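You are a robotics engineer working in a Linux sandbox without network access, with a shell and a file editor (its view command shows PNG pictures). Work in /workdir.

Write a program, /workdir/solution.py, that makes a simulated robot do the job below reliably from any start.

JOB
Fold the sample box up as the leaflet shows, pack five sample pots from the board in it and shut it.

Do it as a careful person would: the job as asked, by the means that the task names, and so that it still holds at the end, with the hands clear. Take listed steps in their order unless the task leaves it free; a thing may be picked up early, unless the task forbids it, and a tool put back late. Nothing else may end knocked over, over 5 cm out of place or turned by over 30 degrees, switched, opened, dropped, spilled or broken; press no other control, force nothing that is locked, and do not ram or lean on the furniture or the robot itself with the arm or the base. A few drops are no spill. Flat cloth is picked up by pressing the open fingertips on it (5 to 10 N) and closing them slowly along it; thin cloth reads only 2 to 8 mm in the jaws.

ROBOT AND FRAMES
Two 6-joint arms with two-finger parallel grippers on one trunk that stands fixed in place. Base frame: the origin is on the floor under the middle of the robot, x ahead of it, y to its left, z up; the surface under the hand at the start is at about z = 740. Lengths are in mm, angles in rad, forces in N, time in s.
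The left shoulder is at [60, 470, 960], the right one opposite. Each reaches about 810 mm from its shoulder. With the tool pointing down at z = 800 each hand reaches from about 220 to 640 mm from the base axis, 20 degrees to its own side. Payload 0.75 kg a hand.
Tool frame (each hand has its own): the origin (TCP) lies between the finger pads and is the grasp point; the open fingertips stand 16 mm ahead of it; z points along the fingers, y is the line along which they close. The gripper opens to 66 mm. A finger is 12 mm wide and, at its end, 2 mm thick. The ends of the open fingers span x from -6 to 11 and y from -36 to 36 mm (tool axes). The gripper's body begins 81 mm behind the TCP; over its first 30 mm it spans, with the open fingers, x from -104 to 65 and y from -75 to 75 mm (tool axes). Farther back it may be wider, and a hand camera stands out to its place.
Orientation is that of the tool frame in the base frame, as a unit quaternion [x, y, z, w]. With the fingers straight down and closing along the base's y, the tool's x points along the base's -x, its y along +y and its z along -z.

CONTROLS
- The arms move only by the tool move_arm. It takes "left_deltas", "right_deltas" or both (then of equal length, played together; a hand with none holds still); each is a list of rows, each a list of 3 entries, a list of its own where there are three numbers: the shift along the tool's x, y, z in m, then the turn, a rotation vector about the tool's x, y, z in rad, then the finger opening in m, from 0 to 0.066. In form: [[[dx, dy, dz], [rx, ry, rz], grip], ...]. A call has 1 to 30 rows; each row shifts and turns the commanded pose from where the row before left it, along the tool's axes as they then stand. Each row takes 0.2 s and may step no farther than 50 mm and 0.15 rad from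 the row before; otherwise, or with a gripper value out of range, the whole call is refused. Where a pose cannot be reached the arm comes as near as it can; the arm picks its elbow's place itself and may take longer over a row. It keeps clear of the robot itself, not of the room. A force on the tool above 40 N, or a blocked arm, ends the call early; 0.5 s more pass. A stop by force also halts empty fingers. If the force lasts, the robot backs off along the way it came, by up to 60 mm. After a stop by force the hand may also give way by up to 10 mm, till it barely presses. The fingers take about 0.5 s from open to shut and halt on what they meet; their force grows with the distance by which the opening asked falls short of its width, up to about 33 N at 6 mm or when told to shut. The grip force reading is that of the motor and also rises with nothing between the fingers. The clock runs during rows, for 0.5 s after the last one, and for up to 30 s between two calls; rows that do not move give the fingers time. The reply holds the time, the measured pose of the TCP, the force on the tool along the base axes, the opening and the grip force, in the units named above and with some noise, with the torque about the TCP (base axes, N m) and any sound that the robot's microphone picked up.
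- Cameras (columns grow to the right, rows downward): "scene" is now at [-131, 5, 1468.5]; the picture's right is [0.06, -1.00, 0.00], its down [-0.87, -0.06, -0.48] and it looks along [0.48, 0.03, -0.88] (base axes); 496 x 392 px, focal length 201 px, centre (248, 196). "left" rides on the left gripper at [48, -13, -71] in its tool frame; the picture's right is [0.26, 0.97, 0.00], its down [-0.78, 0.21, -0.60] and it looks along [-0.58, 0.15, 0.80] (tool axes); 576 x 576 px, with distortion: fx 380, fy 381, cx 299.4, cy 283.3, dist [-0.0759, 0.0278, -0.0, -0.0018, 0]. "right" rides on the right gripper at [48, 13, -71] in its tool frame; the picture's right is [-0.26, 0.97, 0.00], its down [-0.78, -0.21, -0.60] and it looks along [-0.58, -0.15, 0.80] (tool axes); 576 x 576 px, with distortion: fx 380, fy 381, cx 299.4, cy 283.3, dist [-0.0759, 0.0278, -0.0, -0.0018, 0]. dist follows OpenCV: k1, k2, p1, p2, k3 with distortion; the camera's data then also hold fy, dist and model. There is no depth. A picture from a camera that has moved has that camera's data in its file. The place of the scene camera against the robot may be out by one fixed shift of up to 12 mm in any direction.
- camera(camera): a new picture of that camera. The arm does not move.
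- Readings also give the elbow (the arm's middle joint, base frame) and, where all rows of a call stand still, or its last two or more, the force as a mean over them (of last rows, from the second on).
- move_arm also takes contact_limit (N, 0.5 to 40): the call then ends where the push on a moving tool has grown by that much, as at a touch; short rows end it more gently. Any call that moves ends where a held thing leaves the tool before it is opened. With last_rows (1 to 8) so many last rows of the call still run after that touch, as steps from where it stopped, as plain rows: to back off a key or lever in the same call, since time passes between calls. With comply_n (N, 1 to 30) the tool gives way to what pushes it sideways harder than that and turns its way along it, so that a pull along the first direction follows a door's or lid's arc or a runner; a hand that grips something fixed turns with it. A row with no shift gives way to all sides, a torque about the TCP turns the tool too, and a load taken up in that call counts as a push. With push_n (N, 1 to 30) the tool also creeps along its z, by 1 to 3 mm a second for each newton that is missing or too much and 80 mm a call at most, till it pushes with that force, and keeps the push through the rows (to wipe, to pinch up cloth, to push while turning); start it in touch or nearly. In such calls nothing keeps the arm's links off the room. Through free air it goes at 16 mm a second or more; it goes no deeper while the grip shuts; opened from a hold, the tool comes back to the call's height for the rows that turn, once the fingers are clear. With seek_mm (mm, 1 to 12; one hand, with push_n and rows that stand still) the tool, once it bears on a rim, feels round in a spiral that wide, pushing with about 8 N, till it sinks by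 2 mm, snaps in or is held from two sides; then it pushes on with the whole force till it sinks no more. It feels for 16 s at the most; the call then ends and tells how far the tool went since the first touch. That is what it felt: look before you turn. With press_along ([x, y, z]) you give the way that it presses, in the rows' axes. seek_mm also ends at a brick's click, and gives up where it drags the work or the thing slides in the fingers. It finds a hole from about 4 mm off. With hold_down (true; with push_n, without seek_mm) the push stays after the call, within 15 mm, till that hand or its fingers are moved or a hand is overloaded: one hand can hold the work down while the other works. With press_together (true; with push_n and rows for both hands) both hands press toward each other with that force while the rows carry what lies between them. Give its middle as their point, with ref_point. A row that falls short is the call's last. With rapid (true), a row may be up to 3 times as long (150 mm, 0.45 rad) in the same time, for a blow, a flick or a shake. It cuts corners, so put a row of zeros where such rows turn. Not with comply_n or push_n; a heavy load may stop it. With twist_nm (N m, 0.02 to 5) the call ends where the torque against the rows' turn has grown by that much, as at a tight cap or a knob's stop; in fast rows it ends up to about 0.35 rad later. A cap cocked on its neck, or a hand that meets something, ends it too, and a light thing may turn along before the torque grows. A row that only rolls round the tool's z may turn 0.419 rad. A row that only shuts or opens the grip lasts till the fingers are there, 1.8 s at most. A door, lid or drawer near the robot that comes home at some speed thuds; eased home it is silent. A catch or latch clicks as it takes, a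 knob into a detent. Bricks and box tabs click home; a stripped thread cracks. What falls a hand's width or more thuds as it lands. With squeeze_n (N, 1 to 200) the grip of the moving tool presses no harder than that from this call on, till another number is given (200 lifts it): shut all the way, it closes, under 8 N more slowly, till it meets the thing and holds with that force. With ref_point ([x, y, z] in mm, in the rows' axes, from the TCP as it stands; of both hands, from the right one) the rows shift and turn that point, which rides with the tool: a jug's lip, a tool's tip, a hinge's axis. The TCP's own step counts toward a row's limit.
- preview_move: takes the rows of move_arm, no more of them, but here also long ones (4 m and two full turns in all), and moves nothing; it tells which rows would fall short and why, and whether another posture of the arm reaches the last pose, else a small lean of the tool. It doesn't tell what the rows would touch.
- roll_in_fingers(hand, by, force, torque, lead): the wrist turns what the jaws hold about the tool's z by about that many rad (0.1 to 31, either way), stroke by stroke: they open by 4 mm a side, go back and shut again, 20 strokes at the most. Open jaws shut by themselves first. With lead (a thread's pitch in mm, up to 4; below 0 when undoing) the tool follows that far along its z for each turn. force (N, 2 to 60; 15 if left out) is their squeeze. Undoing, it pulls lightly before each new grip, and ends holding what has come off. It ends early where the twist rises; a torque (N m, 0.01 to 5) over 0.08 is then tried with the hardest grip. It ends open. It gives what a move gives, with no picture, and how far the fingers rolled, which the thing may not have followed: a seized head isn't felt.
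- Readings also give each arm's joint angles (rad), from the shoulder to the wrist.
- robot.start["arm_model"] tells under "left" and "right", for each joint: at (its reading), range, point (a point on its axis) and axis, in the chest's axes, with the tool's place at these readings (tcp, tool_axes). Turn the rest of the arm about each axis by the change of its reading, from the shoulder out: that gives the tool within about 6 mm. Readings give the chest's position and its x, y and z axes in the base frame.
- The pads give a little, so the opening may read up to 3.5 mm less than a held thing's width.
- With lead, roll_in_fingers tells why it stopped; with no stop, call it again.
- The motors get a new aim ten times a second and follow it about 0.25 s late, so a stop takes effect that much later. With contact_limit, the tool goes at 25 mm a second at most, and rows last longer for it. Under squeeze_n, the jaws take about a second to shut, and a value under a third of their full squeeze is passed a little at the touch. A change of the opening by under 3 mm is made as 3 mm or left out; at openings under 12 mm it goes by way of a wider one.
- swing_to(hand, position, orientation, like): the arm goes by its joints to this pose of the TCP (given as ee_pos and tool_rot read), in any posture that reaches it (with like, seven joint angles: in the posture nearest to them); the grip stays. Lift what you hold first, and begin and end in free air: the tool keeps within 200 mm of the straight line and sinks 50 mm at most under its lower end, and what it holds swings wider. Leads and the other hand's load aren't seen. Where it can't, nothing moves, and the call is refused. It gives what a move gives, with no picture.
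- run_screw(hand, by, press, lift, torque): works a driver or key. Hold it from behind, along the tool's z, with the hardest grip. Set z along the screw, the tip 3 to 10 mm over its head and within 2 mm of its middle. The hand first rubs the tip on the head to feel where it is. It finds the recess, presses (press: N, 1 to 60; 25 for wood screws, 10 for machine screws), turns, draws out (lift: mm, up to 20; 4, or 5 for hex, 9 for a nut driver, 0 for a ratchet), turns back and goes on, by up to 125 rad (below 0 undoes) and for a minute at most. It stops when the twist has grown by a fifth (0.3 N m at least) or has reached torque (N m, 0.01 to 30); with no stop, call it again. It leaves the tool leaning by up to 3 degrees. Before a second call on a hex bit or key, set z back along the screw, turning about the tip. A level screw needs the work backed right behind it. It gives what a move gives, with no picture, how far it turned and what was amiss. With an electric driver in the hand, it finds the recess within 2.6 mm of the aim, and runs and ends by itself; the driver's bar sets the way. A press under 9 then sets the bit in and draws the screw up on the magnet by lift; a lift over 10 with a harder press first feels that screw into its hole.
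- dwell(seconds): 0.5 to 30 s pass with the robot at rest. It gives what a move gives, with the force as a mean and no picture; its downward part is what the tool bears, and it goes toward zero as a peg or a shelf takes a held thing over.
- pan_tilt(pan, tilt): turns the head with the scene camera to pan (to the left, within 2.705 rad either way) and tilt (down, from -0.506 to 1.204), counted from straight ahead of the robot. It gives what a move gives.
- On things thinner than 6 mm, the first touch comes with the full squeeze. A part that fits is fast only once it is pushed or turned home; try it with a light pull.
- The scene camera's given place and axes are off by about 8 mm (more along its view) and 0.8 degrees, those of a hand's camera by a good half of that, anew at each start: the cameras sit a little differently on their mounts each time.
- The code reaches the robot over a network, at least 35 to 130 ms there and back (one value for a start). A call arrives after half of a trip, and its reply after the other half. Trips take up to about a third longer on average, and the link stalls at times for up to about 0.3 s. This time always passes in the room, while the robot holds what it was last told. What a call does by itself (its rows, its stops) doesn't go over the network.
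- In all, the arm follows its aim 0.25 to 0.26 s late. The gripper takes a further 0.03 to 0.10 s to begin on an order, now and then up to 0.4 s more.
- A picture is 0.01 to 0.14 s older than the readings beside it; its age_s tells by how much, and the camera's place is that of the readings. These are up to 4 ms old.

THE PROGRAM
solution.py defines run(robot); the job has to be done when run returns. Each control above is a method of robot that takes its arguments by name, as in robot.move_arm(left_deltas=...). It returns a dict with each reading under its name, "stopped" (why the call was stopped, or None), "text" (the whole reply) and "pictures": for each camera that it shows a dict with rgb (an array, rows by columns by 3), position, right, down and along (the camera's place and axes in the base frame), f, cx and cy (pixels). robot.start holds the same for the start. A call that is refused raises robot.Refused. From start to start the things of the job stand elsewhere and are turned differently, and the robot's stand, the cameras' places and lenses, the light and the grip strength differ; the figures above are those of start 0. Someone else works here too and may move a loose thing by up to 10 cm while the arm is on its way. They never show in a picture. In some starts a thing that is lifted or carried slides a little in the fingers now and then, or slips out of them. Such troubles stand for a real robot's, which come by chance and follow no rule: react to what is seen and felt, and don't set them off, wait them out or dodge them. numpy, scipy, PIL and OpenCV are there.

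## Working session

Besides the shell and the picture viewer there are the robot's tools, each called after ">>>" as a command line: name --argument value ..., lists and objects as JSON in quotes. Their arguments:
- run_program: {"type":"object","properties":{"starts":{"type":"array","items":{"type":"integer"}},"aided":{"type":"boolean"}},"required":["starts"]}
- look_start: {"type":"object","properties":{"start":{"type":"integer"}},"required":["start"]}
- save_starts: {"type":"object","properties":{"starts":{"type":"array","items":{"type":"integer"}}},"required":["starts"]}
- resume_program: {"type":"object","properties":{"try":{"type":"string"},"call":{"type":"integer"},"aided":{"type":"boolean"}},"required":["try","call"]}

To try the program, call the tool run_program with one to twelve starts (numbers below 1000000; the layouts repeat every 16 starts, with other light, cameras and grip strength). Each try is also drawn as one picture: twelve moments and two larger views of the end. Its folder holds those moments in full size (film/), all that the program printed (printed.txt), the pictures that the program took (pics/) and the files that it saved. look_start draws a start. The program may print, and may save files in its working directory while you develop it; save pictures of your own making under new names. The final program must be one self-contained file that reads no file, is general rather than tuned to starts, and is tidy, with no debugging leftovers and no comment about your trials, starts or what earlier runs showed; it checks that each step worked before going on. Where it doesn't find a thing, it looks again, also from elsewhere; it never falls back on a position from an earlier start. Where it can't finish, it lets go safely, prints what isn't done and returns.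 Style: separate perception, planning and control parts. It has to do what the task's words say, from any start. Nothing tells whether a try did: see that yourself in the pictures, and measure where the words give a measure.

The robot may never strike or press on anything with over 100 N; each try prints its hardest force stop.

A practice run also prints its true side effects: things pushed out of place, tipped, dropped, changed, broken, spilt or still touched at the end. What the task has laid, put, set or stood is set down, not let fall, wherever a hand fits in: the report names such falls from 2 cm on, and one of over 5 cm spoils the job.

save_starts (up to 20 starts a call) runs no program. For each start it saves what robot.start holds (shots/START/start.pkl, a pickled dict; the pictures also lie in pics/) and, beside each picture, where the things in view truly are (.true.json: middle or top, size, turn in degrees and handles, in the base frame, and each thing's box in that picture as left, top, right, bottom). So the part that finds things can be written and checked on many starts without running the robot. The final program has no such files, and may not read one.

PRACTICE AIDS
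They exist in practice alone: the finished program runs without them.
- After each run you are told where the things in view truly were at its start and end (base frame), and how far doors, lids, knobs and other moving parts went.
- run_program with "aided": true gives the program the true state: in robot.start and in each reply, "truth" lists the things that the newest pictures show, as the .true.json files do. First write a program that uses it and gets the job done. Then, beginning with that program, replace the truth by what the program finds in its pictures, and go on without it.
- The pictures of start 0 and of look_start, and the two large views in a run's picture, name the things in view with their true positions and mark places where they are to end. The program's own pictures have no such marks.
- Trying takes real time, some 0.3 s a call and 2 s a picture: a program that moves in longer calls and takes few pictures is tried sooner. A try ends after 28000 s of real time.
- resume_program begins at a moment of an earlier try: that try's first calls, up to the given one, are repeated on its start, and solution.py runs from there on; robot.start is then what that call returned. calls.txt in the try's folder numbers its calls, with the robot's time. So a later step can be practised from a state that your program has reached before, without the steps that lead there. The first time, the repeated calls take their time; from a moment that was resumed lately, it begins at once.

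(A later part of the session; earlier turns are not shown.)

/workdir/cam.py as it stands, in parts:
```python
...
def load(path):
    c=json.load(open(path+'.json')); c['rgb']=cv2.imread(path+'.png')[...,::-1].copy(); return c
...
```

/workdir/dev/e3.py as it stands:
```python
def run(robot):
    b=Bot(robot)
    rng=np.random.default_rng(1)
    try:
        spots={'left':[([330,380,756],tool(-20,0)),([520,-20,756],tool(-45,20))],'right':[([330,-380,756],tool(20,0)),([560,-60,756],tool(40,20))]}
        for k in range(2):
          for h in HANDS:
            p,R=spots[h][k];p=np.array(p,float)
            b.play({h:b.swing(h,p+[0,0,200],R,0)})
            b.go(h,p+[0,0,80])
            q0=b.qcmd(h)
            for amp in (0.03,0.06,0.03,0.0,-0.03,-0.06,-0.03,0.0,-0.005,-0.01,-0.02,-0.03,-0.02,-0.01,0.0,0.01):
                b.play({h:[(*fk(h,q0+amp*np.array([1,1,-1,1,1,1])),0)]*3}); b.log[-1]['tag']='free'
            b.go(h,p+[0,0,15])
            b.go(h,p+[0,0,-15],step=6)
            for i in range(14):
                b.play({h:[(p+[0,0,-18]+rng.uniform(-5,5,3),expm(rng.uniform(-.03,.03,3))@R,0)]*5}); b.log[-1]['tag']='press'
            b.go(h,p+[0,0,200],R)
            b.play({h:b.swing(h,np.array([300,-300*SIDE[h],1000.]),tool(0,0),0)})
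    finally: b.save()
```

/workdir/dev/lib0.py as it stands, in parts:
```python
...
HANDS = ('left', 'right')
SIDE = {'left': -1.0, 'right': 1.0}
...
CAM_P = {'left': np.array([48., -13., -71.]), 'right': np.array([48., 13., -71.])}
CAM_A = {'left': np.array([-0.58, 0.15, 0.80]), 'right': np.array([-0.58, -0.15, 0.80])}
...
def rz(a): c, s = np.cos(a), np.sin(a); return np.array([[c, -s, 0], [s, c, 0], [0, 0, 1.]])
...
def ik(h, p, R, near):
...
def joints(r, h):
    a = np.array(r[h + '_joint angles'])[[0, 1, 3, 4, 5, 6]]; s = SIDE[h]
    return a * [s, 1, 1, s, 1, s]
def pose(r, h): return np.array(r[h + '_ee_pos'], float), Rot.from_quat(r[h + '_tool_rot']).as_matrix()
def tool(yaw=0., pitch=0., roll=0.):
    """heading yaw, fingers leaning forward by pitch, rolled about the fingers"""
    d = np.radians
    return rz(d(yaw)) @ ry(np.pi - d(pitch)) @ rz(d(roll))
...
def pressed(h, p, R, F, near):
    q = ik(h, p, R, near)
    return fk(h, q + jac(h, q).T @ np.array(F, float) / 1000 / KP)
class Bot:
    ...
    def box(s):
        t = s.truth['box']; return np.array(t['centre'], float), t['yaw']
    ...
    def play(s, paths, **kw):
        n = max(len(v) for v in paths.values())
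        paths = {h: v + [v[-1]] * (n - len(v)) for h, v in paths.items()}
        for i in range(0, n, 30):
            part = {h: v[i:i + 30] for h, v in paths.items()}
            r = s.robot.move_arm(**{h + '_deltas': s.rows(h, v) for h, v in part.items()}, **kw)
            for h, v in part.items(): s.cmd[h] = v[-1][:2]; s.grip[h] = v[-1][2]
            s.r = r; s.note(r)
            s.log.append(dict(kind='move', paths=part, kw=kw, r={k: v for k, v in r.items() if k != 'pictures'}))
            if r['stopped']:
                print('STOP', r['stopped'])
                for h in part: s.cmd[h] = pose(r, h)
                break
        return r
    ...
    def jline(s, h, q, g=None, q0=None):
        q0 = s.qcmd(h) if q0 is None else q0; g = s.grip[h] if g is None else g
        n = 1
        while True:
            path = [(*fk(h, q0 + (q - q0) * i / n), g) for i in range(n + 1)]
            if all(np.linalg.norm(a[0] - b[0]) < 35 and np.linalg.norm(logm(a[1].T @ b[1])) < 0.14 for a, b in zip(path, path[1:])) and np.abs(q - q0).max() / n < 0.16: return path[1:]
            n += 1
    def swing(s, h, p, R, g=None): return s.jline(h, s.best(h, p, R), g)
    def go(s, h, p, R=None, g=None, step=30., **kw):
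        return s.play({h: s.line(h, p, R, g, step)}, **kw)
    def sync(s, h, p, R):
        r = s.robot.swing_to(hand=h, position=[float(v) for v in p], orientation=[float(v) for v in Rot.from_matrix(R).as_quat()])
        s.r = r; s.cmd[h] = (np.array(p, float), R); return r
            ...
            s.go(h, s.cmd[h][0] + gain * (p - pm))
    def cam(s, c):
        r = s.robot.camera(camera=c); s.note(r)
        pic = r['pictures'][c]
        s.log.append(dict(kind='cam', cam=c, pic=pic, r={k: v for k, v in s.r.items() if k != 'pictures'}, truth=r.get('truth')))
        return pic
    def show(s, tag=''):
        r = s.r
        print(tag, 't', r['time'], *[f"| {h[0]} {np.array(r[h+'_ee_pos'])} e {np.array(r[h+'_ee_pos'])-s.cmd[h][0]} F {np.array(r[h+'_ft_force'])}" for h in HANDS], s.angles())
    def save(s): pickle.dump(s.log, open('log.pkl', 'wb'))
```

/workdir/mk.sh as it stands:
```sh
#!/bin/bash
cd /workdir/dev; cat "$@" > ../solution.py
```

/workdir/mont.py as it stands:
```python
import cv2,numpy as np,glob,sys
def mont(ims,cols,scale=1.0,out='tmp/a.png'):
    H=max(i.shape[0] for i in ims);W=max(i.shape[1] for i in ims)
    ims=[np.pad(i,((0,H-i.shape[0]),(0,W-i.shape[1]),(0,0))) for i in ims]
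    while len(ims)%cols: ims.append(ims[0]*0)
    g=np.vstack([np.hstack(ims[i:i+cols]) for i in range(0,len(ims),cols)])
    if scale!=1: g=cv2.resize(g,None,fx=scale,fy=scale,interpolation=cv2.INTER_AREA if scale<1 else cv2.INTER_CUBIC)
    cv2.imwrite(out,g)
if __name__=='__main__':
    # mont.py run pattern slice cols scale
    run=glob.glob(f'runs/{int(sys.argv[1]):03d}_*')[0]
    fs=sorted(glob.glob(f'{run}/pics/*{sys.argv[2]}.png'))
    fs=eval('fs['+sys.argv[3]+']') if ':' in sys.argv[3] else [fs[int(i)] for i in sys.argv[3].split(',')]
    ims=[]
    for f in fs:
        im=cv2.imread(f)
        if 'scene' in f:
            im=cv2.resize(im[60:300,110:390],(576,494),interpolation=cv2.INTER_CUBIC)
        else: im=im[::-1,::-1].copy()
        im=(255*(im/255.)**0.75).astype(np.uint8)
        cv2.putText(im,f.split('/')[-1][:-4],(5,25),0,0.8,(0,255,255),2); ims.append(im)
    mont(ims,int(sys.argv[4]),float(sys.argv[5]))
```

View /workdir/tmp/a.png

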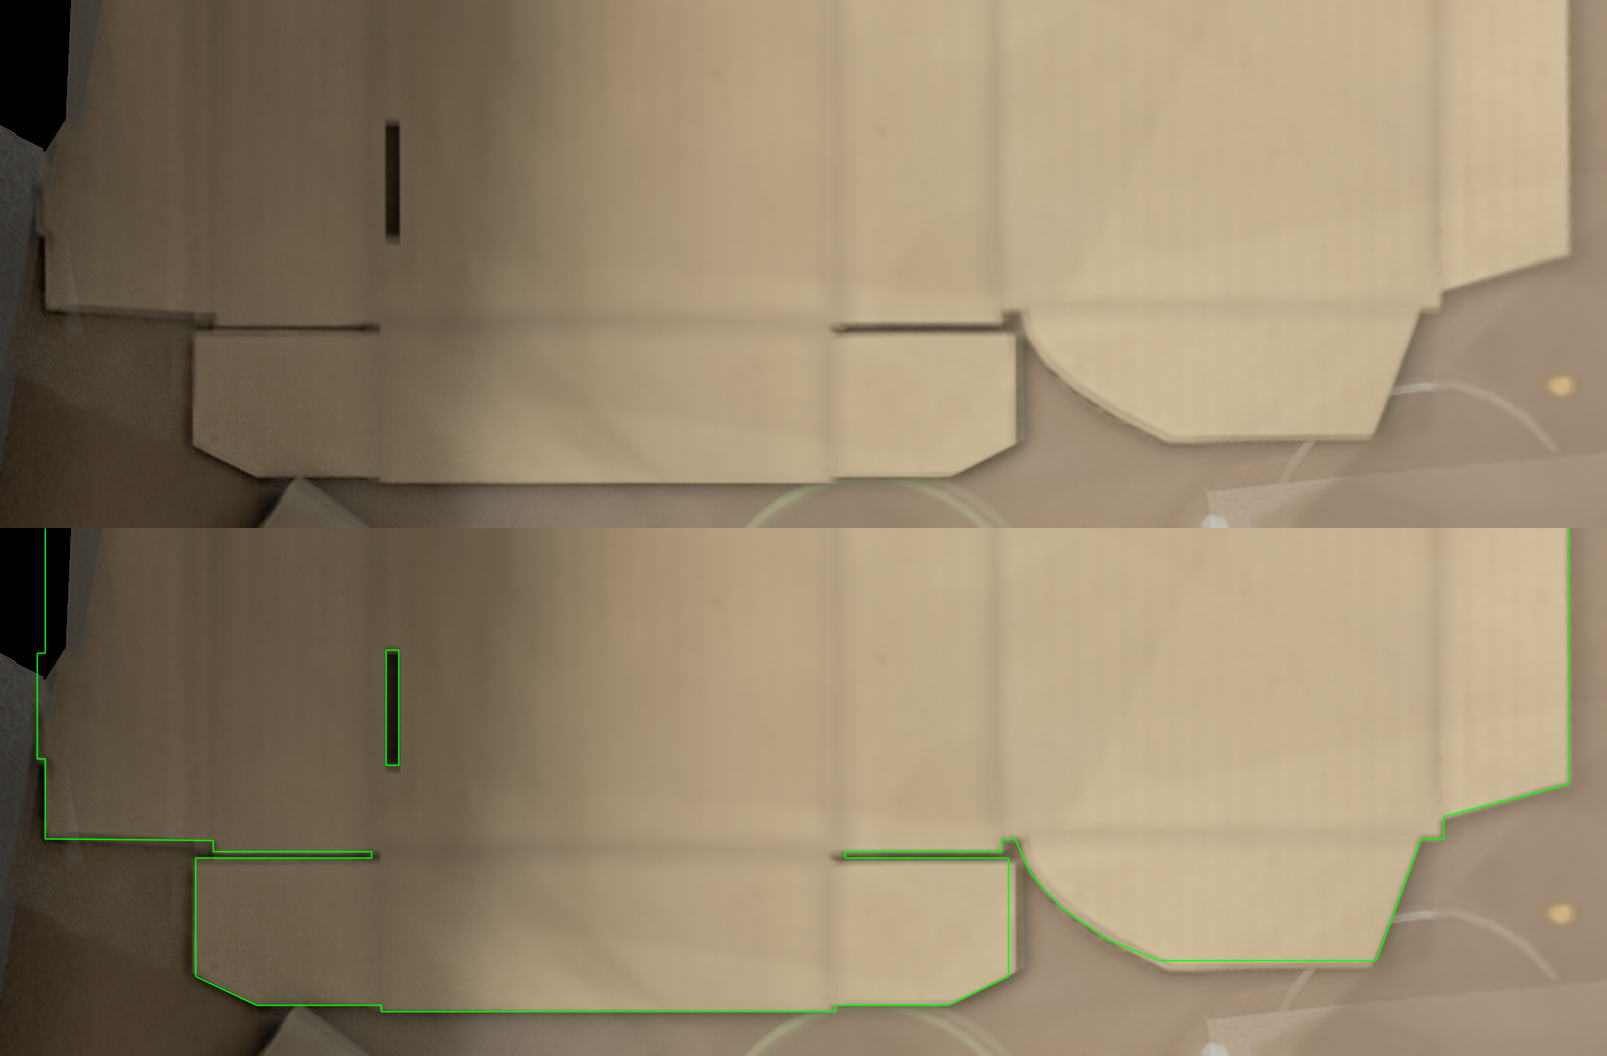

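```bash
cd /workdir; python3 - <<'EOF'
s=open('dev/lib0.py').read()
s=s.replace("""                print('STOP', r['stopped'])
                for h in part:""","""                print('STOP', r['stopped'][:150])
                for h in (HANDS if 'passed its limit' in r['stopped'] else part):""")
s=s.replace("*[f\"| {h[0]} {np.array(r[h+'_ee_pos'])} e {np.array(r[h+'_ee_pos'])-s.cmd[h][0]} F {np.array(r[h+'_ft_force'])}\" for h in HANDS]","*[f\"| {h[0]} {s.tipbox(h)} e {np.array(r[h+'_ee_pos'])-s.cmd[h][0]} F {np.array(r[h+'_ft_force'])}\" for h in HANDS]")
s=s.replace("    def save(s)","""    def tipbox(s, h):
        p, R = pose(s.r, h); c, y = s.box(); c[2] = 740
        return rz(np.radians(y)).T @ (p + R[:, 2] * 16 - c)
    def save(s)""")
s=s.replace("print(tag, 't', r['time'], ","print(tag, ")
open('dev/lib0.py','w').write(s)
EOF
cat > dev/e2.py <<'EOF'
def run(robot):
    b=Bot(robot)
    try:
        bc,by=b.box(); B=rz(np.radians(by)); bc[2]=740
        W=lambda x,y,z: bc+B@[x,y,z]
        tcp=lambda tip,R: tip-R[:,2]*16
        Rr=tool(65,25); Rl=tool(by,40,-90)
        b.play({'left':b.swing('left',tcp(W(-170,0,120),Rl),Rl,0),'right':b.swing('right',tcp(W(40,0,120),Rr),Rr,0)})
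        b.sync('right',tcp(W(40,0,30),Rr),Rr); b.sync('left',tcp(W(-170,0,30),Rl),Rl); b.show()
        b.go('right',tcp(W(40,0,-10),Rr),step=3,contact_limit=3); b.show()
        p,R=pose(b.r,'right')
        b.go('right',*pressed('right',p,R,[0,0,-12],joints(b.r,'right')),step=5); b.show('hold')
        b.go('left',tcp(W(-170,0,-5),Rl),step=3,contact_limit=3); b.show()
        b.cam('scene')
        p0=b.cmd['left'][0]
        for x in (5,10,15,20,24,28,32):
            b.go('left',p0+B@[x,0,-0.7]); b.show(f'in {x}')
        b.cam('left'); b.cam('scene')
        for x,z in ((32,3),(32,6),(33,10),(35,16),(40,22),(48,28),(58,32),(68,34)):
            b.go('left',p0+B@[x,0,z]); b.show(f'up {x} {z}')
        b.cam('left'); b.cam('scene');b.show()
        b.go('left',tcp(W(-170,0,40),Rl)); b.show('back')
        b.cam('scene');b.show(); print(b.box())
    finally: b.save()
EOF
./mk.sh lib0.py e2.py
```

```text
(no output)
```

>>> run_program --starts '[11]' --aided true

```text
start 11: the program ran to its end; ended at 25 s after 28 calls; force stops 0; side effects: none; picture: runs/009_start11/film.png
truly, at the start (base frame, mm): sample box middle [327.0, 128.0, 741.0], turned -80.0 degrees; sample pot middle [309.0, -106.0, 761.0], turned 85.0 degrees; sample box inside top [329.0, 129.0, 743.0], turned -80.0 degrees; sample pot middle [311.0, -197.0, 761.0], turned 68.0 degrees; sample pot middle [235.0, -159.0, 761.0], turned 102.0 degrees; sample pot middle [387.0, -235.0, 761.0], turned 34.0 degrees; sample pot middle [385.0, -144.0, 761.0], turned 51.0 degrees; sample box right side middle [349.0, 4.0, 741.0], turned to 0.0 degrees (shut 90.0, open 0.0); sample box right back ear middle [446.0, 22.0, 741.0], turned to 0.0 degrees (shut 90.0, open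 0.0); sample box right front ear middle [251.0, -13.0, 741.0], turned to -0.0 degrees (shut 90.0, open 0.0); sample box back wall middle [424.0, 146.0, 741.0], turned to -0.0 degrees (shut 90.0, open 0.0); sample box front wall middle [230.0, 111.0, 741.0], turned to -0.0 degrees (shut 90.0, open 0.0); sample box right lid wing middle [540.0, 49.0, 741.0], turned to 0.0 degrees (shut 90.0, open 0.0); board middle [329.0, -161.0, 744.0], turned 64.0 degrees; sample box lid middle [516.0, 162.0, 741.0], turned to 0.0 degrees (shut 90.0, open 0.0); sample box left side middle [305.0, 253.0, 741.0], turned to 0.0 degrees (shut 90.0, open 0.0)
truly, at the end (base frame, mm): sample box middle [327.0, 128.0, 742.0], turned -80.0 degrees; sample pot middle [309.0, -106.0, 761.0], turned 85.0 degrees; sample box inside top [328.0, 128.0, 743.0], turned -80.0 degrees; sample pot middle [311.0, -197.0, 761.0], turned 68.0 degrees; sample pot middle [235.0, -159.0, 761.0], turned 102.0 degrees; sample pot middle [387.0, -235.0, 761.0], turned 34.0 degrees; sample pot middle [385.0, -144.0, 761.0], turned 51.0 degrees; sample box left side middle [304.0, 252.0, 742.0], turned to 0.0 degrees (shut 90.0, open 0.0); sample box right side middle [349.0, 4.0, 742.0], turned to 0.0 degrees (shut 90.0, open 0.0); sample box front wall middle [229.0, 111.0, 742.0], turned to 0.0 degrees (shut 90.0, open 0.0); sample box back wall middle [424.0, 145.0, 742.0], turned to -0.0 degrees (shut 90.0, open 0.0); sample box right front ear middle [250.0, -14.0, 742.0], turned to 0.0 degrees (shut 90.0, open 0.0); sample box left back ear middle [401.0, 269.0, 742.0], turned to 0.0 degrees (shut 90.0, open 0.0); sample box left front ear middle [206.0, 234.0, 742.0], turned to 0.0 degrees (shut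 90.0, open 0.0); sample box right back ear middle [445.0, 21.0, 742.0], turned to 0.0 degrees (shut 90.0, open 0.0); sample box lid middle [516.0, 162.0, 741.0], turned to -0.0 degrees (shut 90.0, open 0.0)
truly, parts that move: sample box right side turns from 90 (shut) to 0 (open) degrees: 0 at the start, 0 to 0 on the way, 0 at the end; sample box right back ear turns from 90 (shut) to 0 (open) degrees: 0 at the start, 0 to 0 on the way, 0 at the end; sample box right front ear turns from 90 (shut) to 0 (open) degrees: -0 at the start, -0 to -0 on the way, 0 at the end; sample box back wall turns from 90 (shut) to 0 (open) degrees: -0 at the start, -0 to -0 on the way, -0 at the end; sample box front wall turns from 90 (shut) to 0 (open) degrees: -0 at the start, -0 to -0 on the way, 0 at the end; sample box right lid wing turns from 90 (shut) to 0 (open) degrees: 0 at the start, 0 to 0 on the way, 0 at the end; sample box lid turns from 90 (shut) to 0 (open) degrees: 0 at the start, 0 to 0 on the way, -0 at the end; sample box left side turns from 90 (shut) to 0 (open) degrees: 0 at the start, 0 to 0 on the way, 0 at the end
.7  0.  -2.3] | r [44.6 -2.3  5.2] e [ 6.7 13.6 24.4] F [ 1.4  1.9 -0.4] {}
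in 5 | l [-166.5   -2.3   16.3] e [0.4 0.1 1.5] F [-1.5  0.2  0.4] | r [45.1 -2.6  4.9] e [ 6.5 13.1 24.2] F [-1.  -3.   0.2] {}
in 10 | l [-160.8   -2.4   16.6] e [ 0.5 -0.6  1.8] F [-1.5  0.9  1.6] | r [45.1 -2.6  4.9] e [ 6.5 13.1 24.2] F [-0.4 -2.1 -0.1] {}
in 15 | l [-155.7   -2.    16.8] e [ 0.9 -0.6  2. ] F [-1.4  0.8  0.3] | r [45.1 -2.6  4.9] e [ 6.5 13.1 24.2] F [-1.4 -2.7  0.2] {}
in 20 | l [-151.8   -1.6   17.2] e [1.1 0.5 2.4] F [-2.2  0.8  0.8] | r [45.1 -2.6  4.9] e [ 6.5 13.1 24.2] F [-2.1 -3.4  0.3] {}
in 24 | l [-147.1   -0.3   17.9] e [2.4 0.1 3. ] F [-1.9  0.4  1.7] | r [45.  -2.6  5. ] e [ 6.5 13.2 24.3] F [-0.7 -1.6 -0.3] {}
in 28 | l [-143.6   -2.5   17.7] e [0.2 0.2 2.9] F [-1.5  1.1  0.2] | r [45.  -2.5  5. ] e [ 6.6 13.2 24.3] F [-1.3 -1.5  0.4] {}
in 32 | l [-139.6   -1.3   18.4] e [1.3 0.4 3.5] F [-1.5  1.2  1.4] | r [45.  -2.5  5. ] e [ 6.6 13.2 24.3] F [-1.  -2.5  0.1] {}
up 32 3 | l [-140.4   -2.5   17.5] e [ 0.1  0.9 -1. ] F [ 0.5  0.6 -2.6] | r [44.9 -2.5  5.1] e [ 6.6 13.3 24.4] F [ 0.  -1.6 -0.4] {}
up 32 6 | l [-139.5   -2.3   20.4] e [ 0.4  0.1 -1.1] F [ 0.8  0.2 -3.7] | r [44.9 -2.5  5.1] e [ 6.6 13.3 24.4] F [ 0.  -1.8 -0.1] {}
up 33 10 | l [-139.4   -2.2   23.9] e [ 0.5  1.  -1.6] F [ 1.2 -0.5 -2.5] | r [44.9 -2.5  5.1] e [ 6.6 13.3 24.4] F [-0.8 -1.1  1.1] {}
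up 35 16 | l [-138.    -2.3   29.7] e [ 0.2  1.6 -1.8] F [ 0.9 -0.3 -3. ] | r [44.9 -2.5  5.1] e [ 6.6 13.3 24.4] F [-1.5 -1.5  0.9] {}
up 40 22 | l [-132.    -4.4   34.7] e [-1.5  0.2 -2.8] F [ 0.5  0.2 -2.6] | r [44.9 -2.5  5.1] e [ 6.6 13.4 24.4] F [-0.6 -1.5 -0.4] {}
up 48 28 | l [-124.4   -4.7   39.4] e [-1.9  0.5 -4.1] F [ 0.3  0.1 -3.3] | r [44.9 -2.4  5.1] e [ 6.7 13.4 24.4] F [-1.6 -1.4 -0.1] {}
up 58 32 | l [-115.3   -3.6   43. ] e [-1.   1.6 -4.4] F [-0.1 -0.2 -3.1] | r [44.9 -2.4  5.1] e [ 6.7 13.4 24.4] F [ 0.2 -1.   0.1] {}
up 68 34 | l [-104.8   -2.7   45.4] e [-0.1  1.3 -4.1] F [-0.4  0.7 -1.9] | r [44.9 -2.4  5.1] e [ 6.7 13.4 24.4] F [-0.8 -0.8  0.3] {}
 | l [-104.8   -2.7   45.4] e [-0.1  1.3 -4.1] F [-0.4  0.7 -1.9] | r [44.9 -2.4  5.1] e [ 6.7 13.4 24.4] F [-0.8 -0.8  0.3] {}
back | l [-169.7    1.8   38.3] e [ 1.8 -0.  -1.7] F [ 2.   1.1 -3. ] | r [44.8 -2.4  5.2] e [ 6.7 13.4 24.4] F [-0.8 -1.2  0. ] {}
 | l [-169.7    1.8   38.3] e [ 1.8 -0.  -1.7] F [ 2.   1.1 -3. ] | r [44.8 -2.4  5.2] e [ 6.7 13.4 24.4] F [-0.8 -1.2  0. ] {}
(array([327., 128., 742.]), -80.0)
```

```bash
cd /workdir; head -8 runs/009_start11/printed.txt | cut -c1-200; python3 mont.py 9 left 1: 4 0.8
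```

```text
 | l [-170.     0.4   30.3] e [0.4 0.1 0.2] F [ 0.7 -0.1  1.6] | r [42.7 -0.6 24.3] e [-0.1 -2.6 -5.6] F [0.2 0.2 0.9] {}
STOP stopped in row 9 (right hand): the force on the tool changed by as much as was asked; the commanded pose now lies on the row's line, as far along as t
 | l [-170.7   -0.2   28.8] e [-0.3  0.7 -1.2] F [ 0.2  0.4 -2. ] | r [44.4 -2.2  5.1] e [0. 0. 0.] F [-0.6 -1.2  0.5] {}
hold | l [-170.7   -0.1   28.9] e [-0.2  0.7 -1.1] F [ 0.3 -1.3 -0.5] | r [45.3 -2.6  4.6] e [ 6.6 12.9 23.8] F [ 1.   4.1 11.9] {}
STOP stopped in row 7 (left hand): the force on the tool changed by as much as was asked; the commanded pose now lies on the row's line, as far along as th
 | l [-171.5   -2.8   15.5] e [0. 0. 0.] F [-0.7  0.  -2.3] | r [44.6 -2.3  5.2] e [ 6.7 13.6 24.4] F [ 1.4  1.9 -0.4] {}
in 5 | l [-166.5   -2.3   16.3] e [0.4 0.1 1.5] F [-1.5  0.2  0.4] | r [45.1 -2.6  4.9] e [ 6.5 13.1 24.2] F [-1.  -3.   0.2] {}
in 10 | l [-160.8   -2.4   16.6] e [ 0.5 -0.6  1.8] F [-1.5  0.9  1.6] | r [45.1 -2.6  4.9] e [ 6.5 13.1 24.2] F [-0.4 -2.1 -0.1] {}
```

```bash
cd /workdir; python3 -c "
import pickle
L=pickle.load(open('runs/009_start11/log.pkl','rb'))
print([e['r']['stopped'] for e in L if e['r']['stopped']][0])"; python3 - <<'EOF'
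s=open('dev/lib0.py').read()
s=s.replace("for h in (HANDS if 'passed its limit' in r['stopped'] else part):","for h in HANDS:")
s=s.replace("    def cam(s, c):","""    def touch(s, h, step=1.5, fz=4.5, most=30):
        for i in range(int(most / step)):
            z0 = s.r[h + '_ee_pos'][2]
            s.go(h, s.cmd[h][0] - [0, 0, step])
            dz = z0 - s.r[h + '_ee_pos'][2]
            if s.r[h + '_ft_force'][2] > fz and dz < 0.6 * step: return True
    def cam(s, c):""")
open('dev/lib0.py','w').write(s)
s=open('dev/e2.py').read()
s=s.replace("b.go('right',tcp(W(40,0,-10),Rr),step=3,contact_limit=3)","b.go('right',tcp(W(40,0,14),Rr)); b.touch('right',2)")
s=s.replace("b.go('left',tcp(W(-170,0,-5),Rl),step=3,contact_limit=3)","b.go('left',tcp(W(-170,0,12),Rl)); b.touch('left',1)")
s=s.replace("B@[x,0,-0.7]","B@[x,0,-0.03*x]")
open('dev/e2.py','w').write(s)
EOF
./mk.sh lib0.py e2.py
```

```text
stopped in row 9 (right hand): the force on the tool changed by as much as was asked; the commanded pose now lies on the row's line, as far along as the tool got
```

>>> run_program --starts '[11]' --aided true

```text
start 11: the program ran to its end; ended at 30 s after 36 calls; force stops 3, the hardest at 54 N; side effects: none; picture: runs/010_start11/film.png
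truly, at the start (base frame, mm): sample box middle [327.0, 128.0, 741.0], turned -80.0 degrees; sample pot middle [309.0, -106.0, 761.0], turned 85.0 degrees; sample box inside top [329.0, 129.0, 743.0], turned -80.0 degrees; sample pot middle [311.0, -197.0, 761.0], turned 68.0 degrees; sample pot middle [235.0, -159.0, 761.0], turned 102.0 degrees; sample pot middle [387.0, -235.0, 761.0], turned 34.0 degrees; sample pot middle [385.0, -144.0, 761.0], turned 51.0 degrees; sample box right side middle [349.0, 4.0, 741.0], turned to 0.0 degrees (shut 90.0, open 0.0); sample box right back ear middle [446.0, 22.0, 741.0], turned to 0.0 degrees (shut 90.0, open 0.0); sample box right front ear middle [251.0, -13.0, 741.0], turned to -0.0 degrees (shut 90.0, open 0.0); sample box back wall middle [424.0, 146.0, 741.0], turned to -0.0 degrees (shut 90.0, open 0.0); sample box front wall middle [230.0, 111.0, 741.0], turned to -0.0 degrees (shut 90.0, open 0.0); sample box right lid wing middle [540.0, 49.0, 741.0], turned to 0.0 degrees (shut 90.0, open 0.0); board middle [329.0, -161.0, 744.0], turned 64.0 degrees; sample box lid middle [516.0, 162.0, 741.0], turned to 0.0 degrees (shut 90.0, open 0.0); sample box left side middle [305.0, 253.0, 741.0], turned to 0.0 degrees (shut 90.0, open 0.0)
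truly, at the end (base frame, mm): sample box middle [328.0, 129.0, 742.0], turned -80.0 degrees; sample pot middle [309.0, -106.0, 761.0], turned 85.0 degrees; sample box inside top [330.0, 129.0, 743.0], turned -80.0 degrees; sample pot middle [311.0, -197.0, 761.0], turned 68.0 degrees; sample pot middle [235.0, -159.0, 761.0], turned 102.0 degrees; sample pot middle [387.0, -235.0, 761.0], turned 34.0 degrees; sample pot middle [385.0, -144.0, 761.0], turned 51.0 degrees; sample box left side middle [306.0, 253.0, 742.0], turned to -0.0 degrees (shut 90.0, open 0.0); sample box right side middle [350.0, 5.0, 742.0], turned to 0.0 degrees (shut 90.0, open 0.0); sample box front wall middle [231.0, 112.0, 742.0], turned to 0.0 degrees (shut 90.0, open 0.0); sample box back wall middle [425.0, 146.0, 742.0], turned to -0.0 degrees (shut 90.0, open 0.0); sample box right front ear middle [252.0, -13.0, 742.0], turned to 0.0 degrees (shut 90.0, open 0.0); sample box left front ear middle [207.0, 236.0, 742.0], turned to 0.0 degrees (shut 90.0, open 0.0); sample box left back ear middle [402.0, 270.0, 742.0], turned to 0.0 degrees (shut 90.0, open 0.0); sample box right back ear middle [447.0, 22.0, 742.0], turned to 0.0 degrees (shut 90.0, open 0.0); sample box lid middle [517.0, 163.0, 742.0], turned to 0.0 degrees (shut 90.0, open 0.0)
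truly, parts that move: sample box right side turns from 90 (shut) to 0 (open) degrees: 0 at the start, 0 to 0 on the way, 0 at the end; sample box right back ear turns from 90 (shut) to 0 (open) degrees: 0 at the start, 0 to 0 on the way, 0 at the end; sample box right front ear turns from 90 (shut) to 0 (open) degrees: -0 at the start, -0 to -0 on the way, 0 at the end; sample box back wall turns from 90 (shut) to 0 (open) degrees: -0 at the start, -0 to -0 on the way, -0 at the end; sample box front wall turns from 90 (shut) to 0 (open) degrees: -0 at the start, -0 to -0 on the way, 0 at the end; sample box right lid wing turns from 90 (shut) to 0 (open) degrees: 0 at the start, 0 to 0 on the way, 0 at the end; sample box lid turns from 90 (shut) to 0 (open) degrees: 0 at the start, 0 to 0 on the way, 0 at the end; sample box left side turns from 90 (shut) to 0 (open) degrees: 0 at the start, 0 to 0 on the way, -0 at the end
from after the stop); the commanded pose is now the mea
in 15 | l [-165.8    1.4    9.1] e [0. 0. 0.] F [-0.2 -0.4  1.5] | r [44.5 -1.1  5. ] e [0. 0. 0.] F [0.4 2.1 1.7] {}
STOP stopped in row 1 (left hand): the force on the tool passed its limit at 40 N (the readings are from after the stop); the commanded pose is now the mea
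in 20 | l [-163.5   -1.1    7.5] e [0. 0. 0.] F [ 0.  -1.2 -0.3] | r [44.2 -2.1  5. ] e [0. 0. 0.] F [-0.3 -1.   0.9] {}
in 24 | l [-150.6   -1.6    7.1] e [-1.7  6.2  0.8] F [-9.2 14.1 22.1] | r [44.1 -2.   5. ] e [0.  0.1 0. ] F [-1.2 -1.1 -0.2] {}
in 28 | l [-150.5   -1.4    7. ] e [-2.2 10.   0.9] F [-13.7  20.   28.4] | r [44.1 -2.   5. ] e [0.  0.1 0. ] F [ 0.5 -0.7  0. ] {}
STOP stopped in row 1 (left hand): the force on the tool passed its limit at 54 N (the readings are from after the stop); the commanded pose is now the mea
in 32 | l [-150.2   -1.8    7.3] e [0. 0. 0.] F [-2.4 -0.2  3.5] | r [44.2 -2.   5. ] e [0. 0. 0.] F [-0.4 -0.5  0.2] {}
up 32 3 | l [-140.    -3.4    8. ] e [-2.9  2.3 -2. ] F [-1.5  2.4  0.4] | r [43.1 -2.   5.1] e [-0.1  0.1  0.1] F [-1.  -1.1  0.1] {}
up 32 6 | l [-139.8   -3.2    8.3] e [-2.7  2.1 -4.7] F [-0.8  0.4 -3.2] | r [43.  -1.9  5.1] e [-0.1  0.2  0.1] F [ 0.3 -0.1  0.3] {}
up 33 10 | l [-139.4   -2.6   12.7] e [-2.1  2.8 -4.3] F [-0.7  0.2 -4.1] | r [43.  -1.9  5.1] e [-0.1  0.2  0.1] F [ 0.5 -1.3  0.4] {}
up 35 16 | l [-136.6   -2.9   18.1] e [-2.3  1.9 -4.9] F [-0.2  1.  -4.5] | r [43.  -1.9  5.1] e [-0.1  0.2  0.1] F [-0.4 -1.5 -0.3] {}
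up 40 22 | l [-132.    -5.    23.5] e [-4.3  1.9 -5.4] F [-0.8  0.4 -3.4] | r [43.  -1.9  5.1] e [-0.1  0.2  0.1] F [-0.6 -0.5  0.2] {}
up 48 28 | l [-124.7   -4.7   29.5] e [-4.2  2.7 -5.4] F [-0.6  0.1 -3.3] | r [43.  -1.9  5.1] e [-0.1  0.2  0.1] F [-0.5 -1.2 -0.3] {}
up 58 32 | l [-114.6   -5.9   32.8] e [-5.4  2.4 -6.1] F [-0.5  0.8 -3.2] | r [43.  -1.9  5.1] e [-0.1  0.2  0.1] F [-0.2 -1.2 -0.4] {}
up 68 34 | l [-105.2   -6.6   34.5] e [-6.1  2.8 -6.4] F [-0.1  0.5 -3.1] | r [42.9 -1.9  5.2] e [-0.1  0.3  0.2] F [-0.5 -0.4  0.2] {}
 | l [-105.2   -6.6   34.5] e [-6.1  2.8 -6.4] F [-0.1  0.5 -3.1] | r [42.9 -1.9  5.2] e [-0.1  0.3  0.2] F [-0.5 -0.4  0.2] {}
back | l [-168.8   -0.2   36.6] e [ 0.8 -0.3 -3.4] F [ 2.7  0.1 -3.5] | r [42.9 -1.9  5.2] e [-0.1  0.3  0.2] F [-0.2 -0.9 -0.2] {}
 | l [-168.8   -0.2   36.6] e [ 0.8 -0.3 -3.4] F [ 2.7  0.1 -3.5] | r [42.9 -1.9  5.2] e [-0.1  0.3  0.2] F [-0.2 -0.9 -0.2] {}
(array([328., 129., 742.]), -80.0)
```

```bash
cd /workdir; head -5 runs/010_start11/printed.txt | cut -c1-200; python3 mont.py 10 left 1: 4 0.8
```

```text
 | l [-169.8    0.4   30.2] e [ 0.5 -0.1  0.2] F [ 0.6 -0.1  1.8] | r [42.5 -0.7 24.2] e [-0.2 -2.5 -5.7] F [ 0.  -0.1  0.9] {}
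 | l [-169.    -0.2   29.8] e [ 0.  -0.  -0.2] F [0.1 0.1 1.3] | r [44.1 -1.6  4.9] e [-0.8 -3.1 -3. ] F [-2.5 -3.4  6. ] {}
hold | l [-169.1   -0.5   29.7] e [-0.3  0.1 -0.3] F [ 0.7 -0.1  1.7] | r [44.2 -1.4  4.6] e [ 7.  13.8 24.2] F [ 2.   4.3 16.7] {}
 | l [-170.6   -2.     6.9] e [-2.   1.2 -0.1] F [-2.7  3.4  6.6] | r [44.3 -1.4  4.5] e [ 7.  13.7 24.1] F [ 2.2  3.3 17.7] {}
in 5 | l [-170.2   -1.3    6.9] e [-2.2  5.8  0.1] F [-5.6  9.8 14.5] | r [44.4 -1.3  4.5] e [ 7.1 13.6 24.1] F [ 2.   4.6 17.9] {}
```

```bash
cd /workdir; cat > dev/e4.py <<'EOF'
def run(robot):
    b=Bot(robot)
    try:
        rng=np.random.default_rng(0)
        bc,by=b.box(); B=rz(np.radians(by))
        b.play({h:b.swing(h,np.array([280,-330*SIDE[h],1030.]),tool(0,0),66) for h in HANDS})
        for h in HANDS:
            b.sync(h,np.array([300,-300*SIDE[h],1030.]),tool(0,0))
            for i in range(14):
                for k in range(10000):
                    yaw=(-50 if h=='left' else 60)+rng.uniform(-90,90);pitch=rng.uniform(-45,15)
                    R=rz(np.radians(rng.uniform(-180,180)))@tool(0,0) if 0 else tool(yaw,pitch,rng.uniform(-20,20))
                    tgt=bc+B@[rng.uniform(-70,70),rng.uniform(-90,190),0]
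                    p=tgt-R@CAM_A[h]*rng.uniform(230,330)-R@CAM_P[h]
                    q=ik(h,p,R,np.array([0,0,0,0,2.,0]))
                    w=p-R[:,2]*TOOL
                    if q is not None and p[2]>840 and q[1]<1.1 and q[2]>0.5 and 1.95>q[4]>0.4 and abs(q[5])<2.7 and abs(q[3])<1.5 and p[0]>270 and p[0]<480 and w[0]>230 and p[1]<330: break
                b.play({h:b.jline(h,q)+[(p,R,66)]*2}); b.cam(h)
                for j in range(2):
                    d=rng.choice([-1,1],6)*0.035*np.array([1,1,1,1,1,1])
                    if j: d=-d0
                    d0=d
                    b.play({h:b.jline(h,q+d)}); b.play({h:b.jline(h,q)+[(p,R,66)]*2})
                    if i<5: b.cam(h)
            b.play({h:b.swing(h,np.array([280,-330*SIDE[h],1030.]),tool(0,0),66)})
    finally: b.save()
EOF
./mk.sh lib0.py e4.py
```

```text
(no output)
```

>>> run_program --starts '[10]' --aided true

```text
start 10: the program ran to its end; ended at 224 s after 193 calls; force stops 0; side effects: none; picture: runs/011_start10/film.png
truly, at the start (base frame, mm): sample box middle [326.0, 103.0, 741.0], turned -29.0 degrees; sample pot middle [381.0, -243.0, 761.0], turned -70.0 degrees; sample box inside top [327.0, 104.0, 743.0], turned -29.0 degrees; sample pot middle [444.0, -106.0, 761.0], turned -19.0 degrees; sample pot middle [373.0, -153.0, 761.0], turned -53.0 degrees; sample pot middle [302.0, -199.0, 761.0], turned -87.0 degrees; sample pot middle [452.0, -196.0, 761.0], turned -36.0 degrees; board middle [395.0, -186.0, 744.0], turned -57.0 degrees; sample box front wall middle [277.0, 16.0, 741.0], turned to -0.0 degrees (shut 90.0, open 0.0); sample box wall top middle [264.0, -8.0, 741.0], turned to -0.0 degrees (shut 90.0, open 0.0); sample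 box inner wall middle [250.0, -32.0, 741.0], turned to -0.0 degrees (shut 90.0, open 0.0); sample box left front ear middle [167.0, 77.0, 741.0], turned to -0.0 degrees (shut 90.0, open 0.0); sample box left side middle [216.0, 164.0, 741.0], turned to 0.0 degrees (shut 90.0, open 0.0); sample box right front ear middle [387.0, -46.0, 741.0], turned to -0.0 degrees (shut 90.0, open 0.0); sample box right side middle [436.0, 41.0, 741.0], turned to 0.0 degrees (shut 90.0, open 0.0); sample box back wall middle [374.0, 189.0, 741.0], turned to -0.0 degrees (shut 90.0, open 0.0)
truly, at the end (base frame, mm): sample box middle [326.0, 103.0, 741.0], turned -29.0 degrees; sample pot middle [381.0, -243.0, 761.0], turned -70.0 degrees; sample box inside top [327.0, 104.0, 743.0], turned -29.0 degrees; sample pot middle [444.0, -106.0, 761.0], turned -19.0 degrees; sample pot middle [373.0, -153.0, 761.0], turned -53.0 degrees; sample pot middle [302.0, -199.0, 761.0], turned -87.0 degrees; sample pot middle [452.0, -196.0, 761.0], turned -36.0 degrees; sample box left lid wing middle [321.0, 329.0, 741.0], turned to 0.0 degrees (shut 90.0, open 0.0); sample box left back ear middle [264.0, 250.0, 741.0], turned to 0.0 degrees (shut 90.0, open 0.0); sample box lid middle [420.0, 270.0, 741.0], turned to 0.0 degrees (shut 90.0, open 0.0); sample box back wall middle [374.0, 189.0, 741.0], turned to -0.0 degrees (shut 90.0, open 0.0); board middle [395.0, -186.0, 744.0], turned -57.0 degrees; sample box left side middle [216.0, 164.0, 741.0], turned to 0.0 degrees (shut 90.0, open 0.0); sample box lid flap middle [463.0, 348.0, 741.0], turned to 0.0 degrees (shut 90.0, open 0.0); sample box right lid wing middle [522.0, 216.0, 741.0], turned to 0.0 degrees (shut 90.0, open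 0.0); sample box left front ear middle [167.0, 77.0, 741.0], turned to -0.0 degrees (shut 90.0, open 0.0)
truly, parts that move: sample box front wall turns from 90 (shut) to 0 (open) degrees: -0 at the start, -0 to -0 on the way, -0 at the end; sample box wall top turns from 90 (shut) to 0 (open) degrees: -0 at the start, -0 to -0 on the way, -0 at the end; sample box inner wall turns from 90 (shut) to 0 (open) degrees: -0 at the start, -0 to -0 on the way, -0 at the end; sample box left front ear turns from 90 (shut) to 0 (open) degrees: -0 at the start, -0 to -0 on the way, -0 at the end; sample box left side turns from 90 (shut) to 0 (open) degrees: 0 at the start, 0 to 0 on the way, 0 at the end; sample box right front ear turns from 90 (shut) to 0 (open) degrees: -0 at the start, -0 to -0 on the way, -0 at the end; sample box right side turns from 90 (shut) to 0 (open) degrees: 0 at the start, 0 to 0 on the way, 0 at the end; sample box back wall turns from 90 (shut) to 0 (open) degrees: -0 at the start, -0 to -0 on the way, -0 at the end
```

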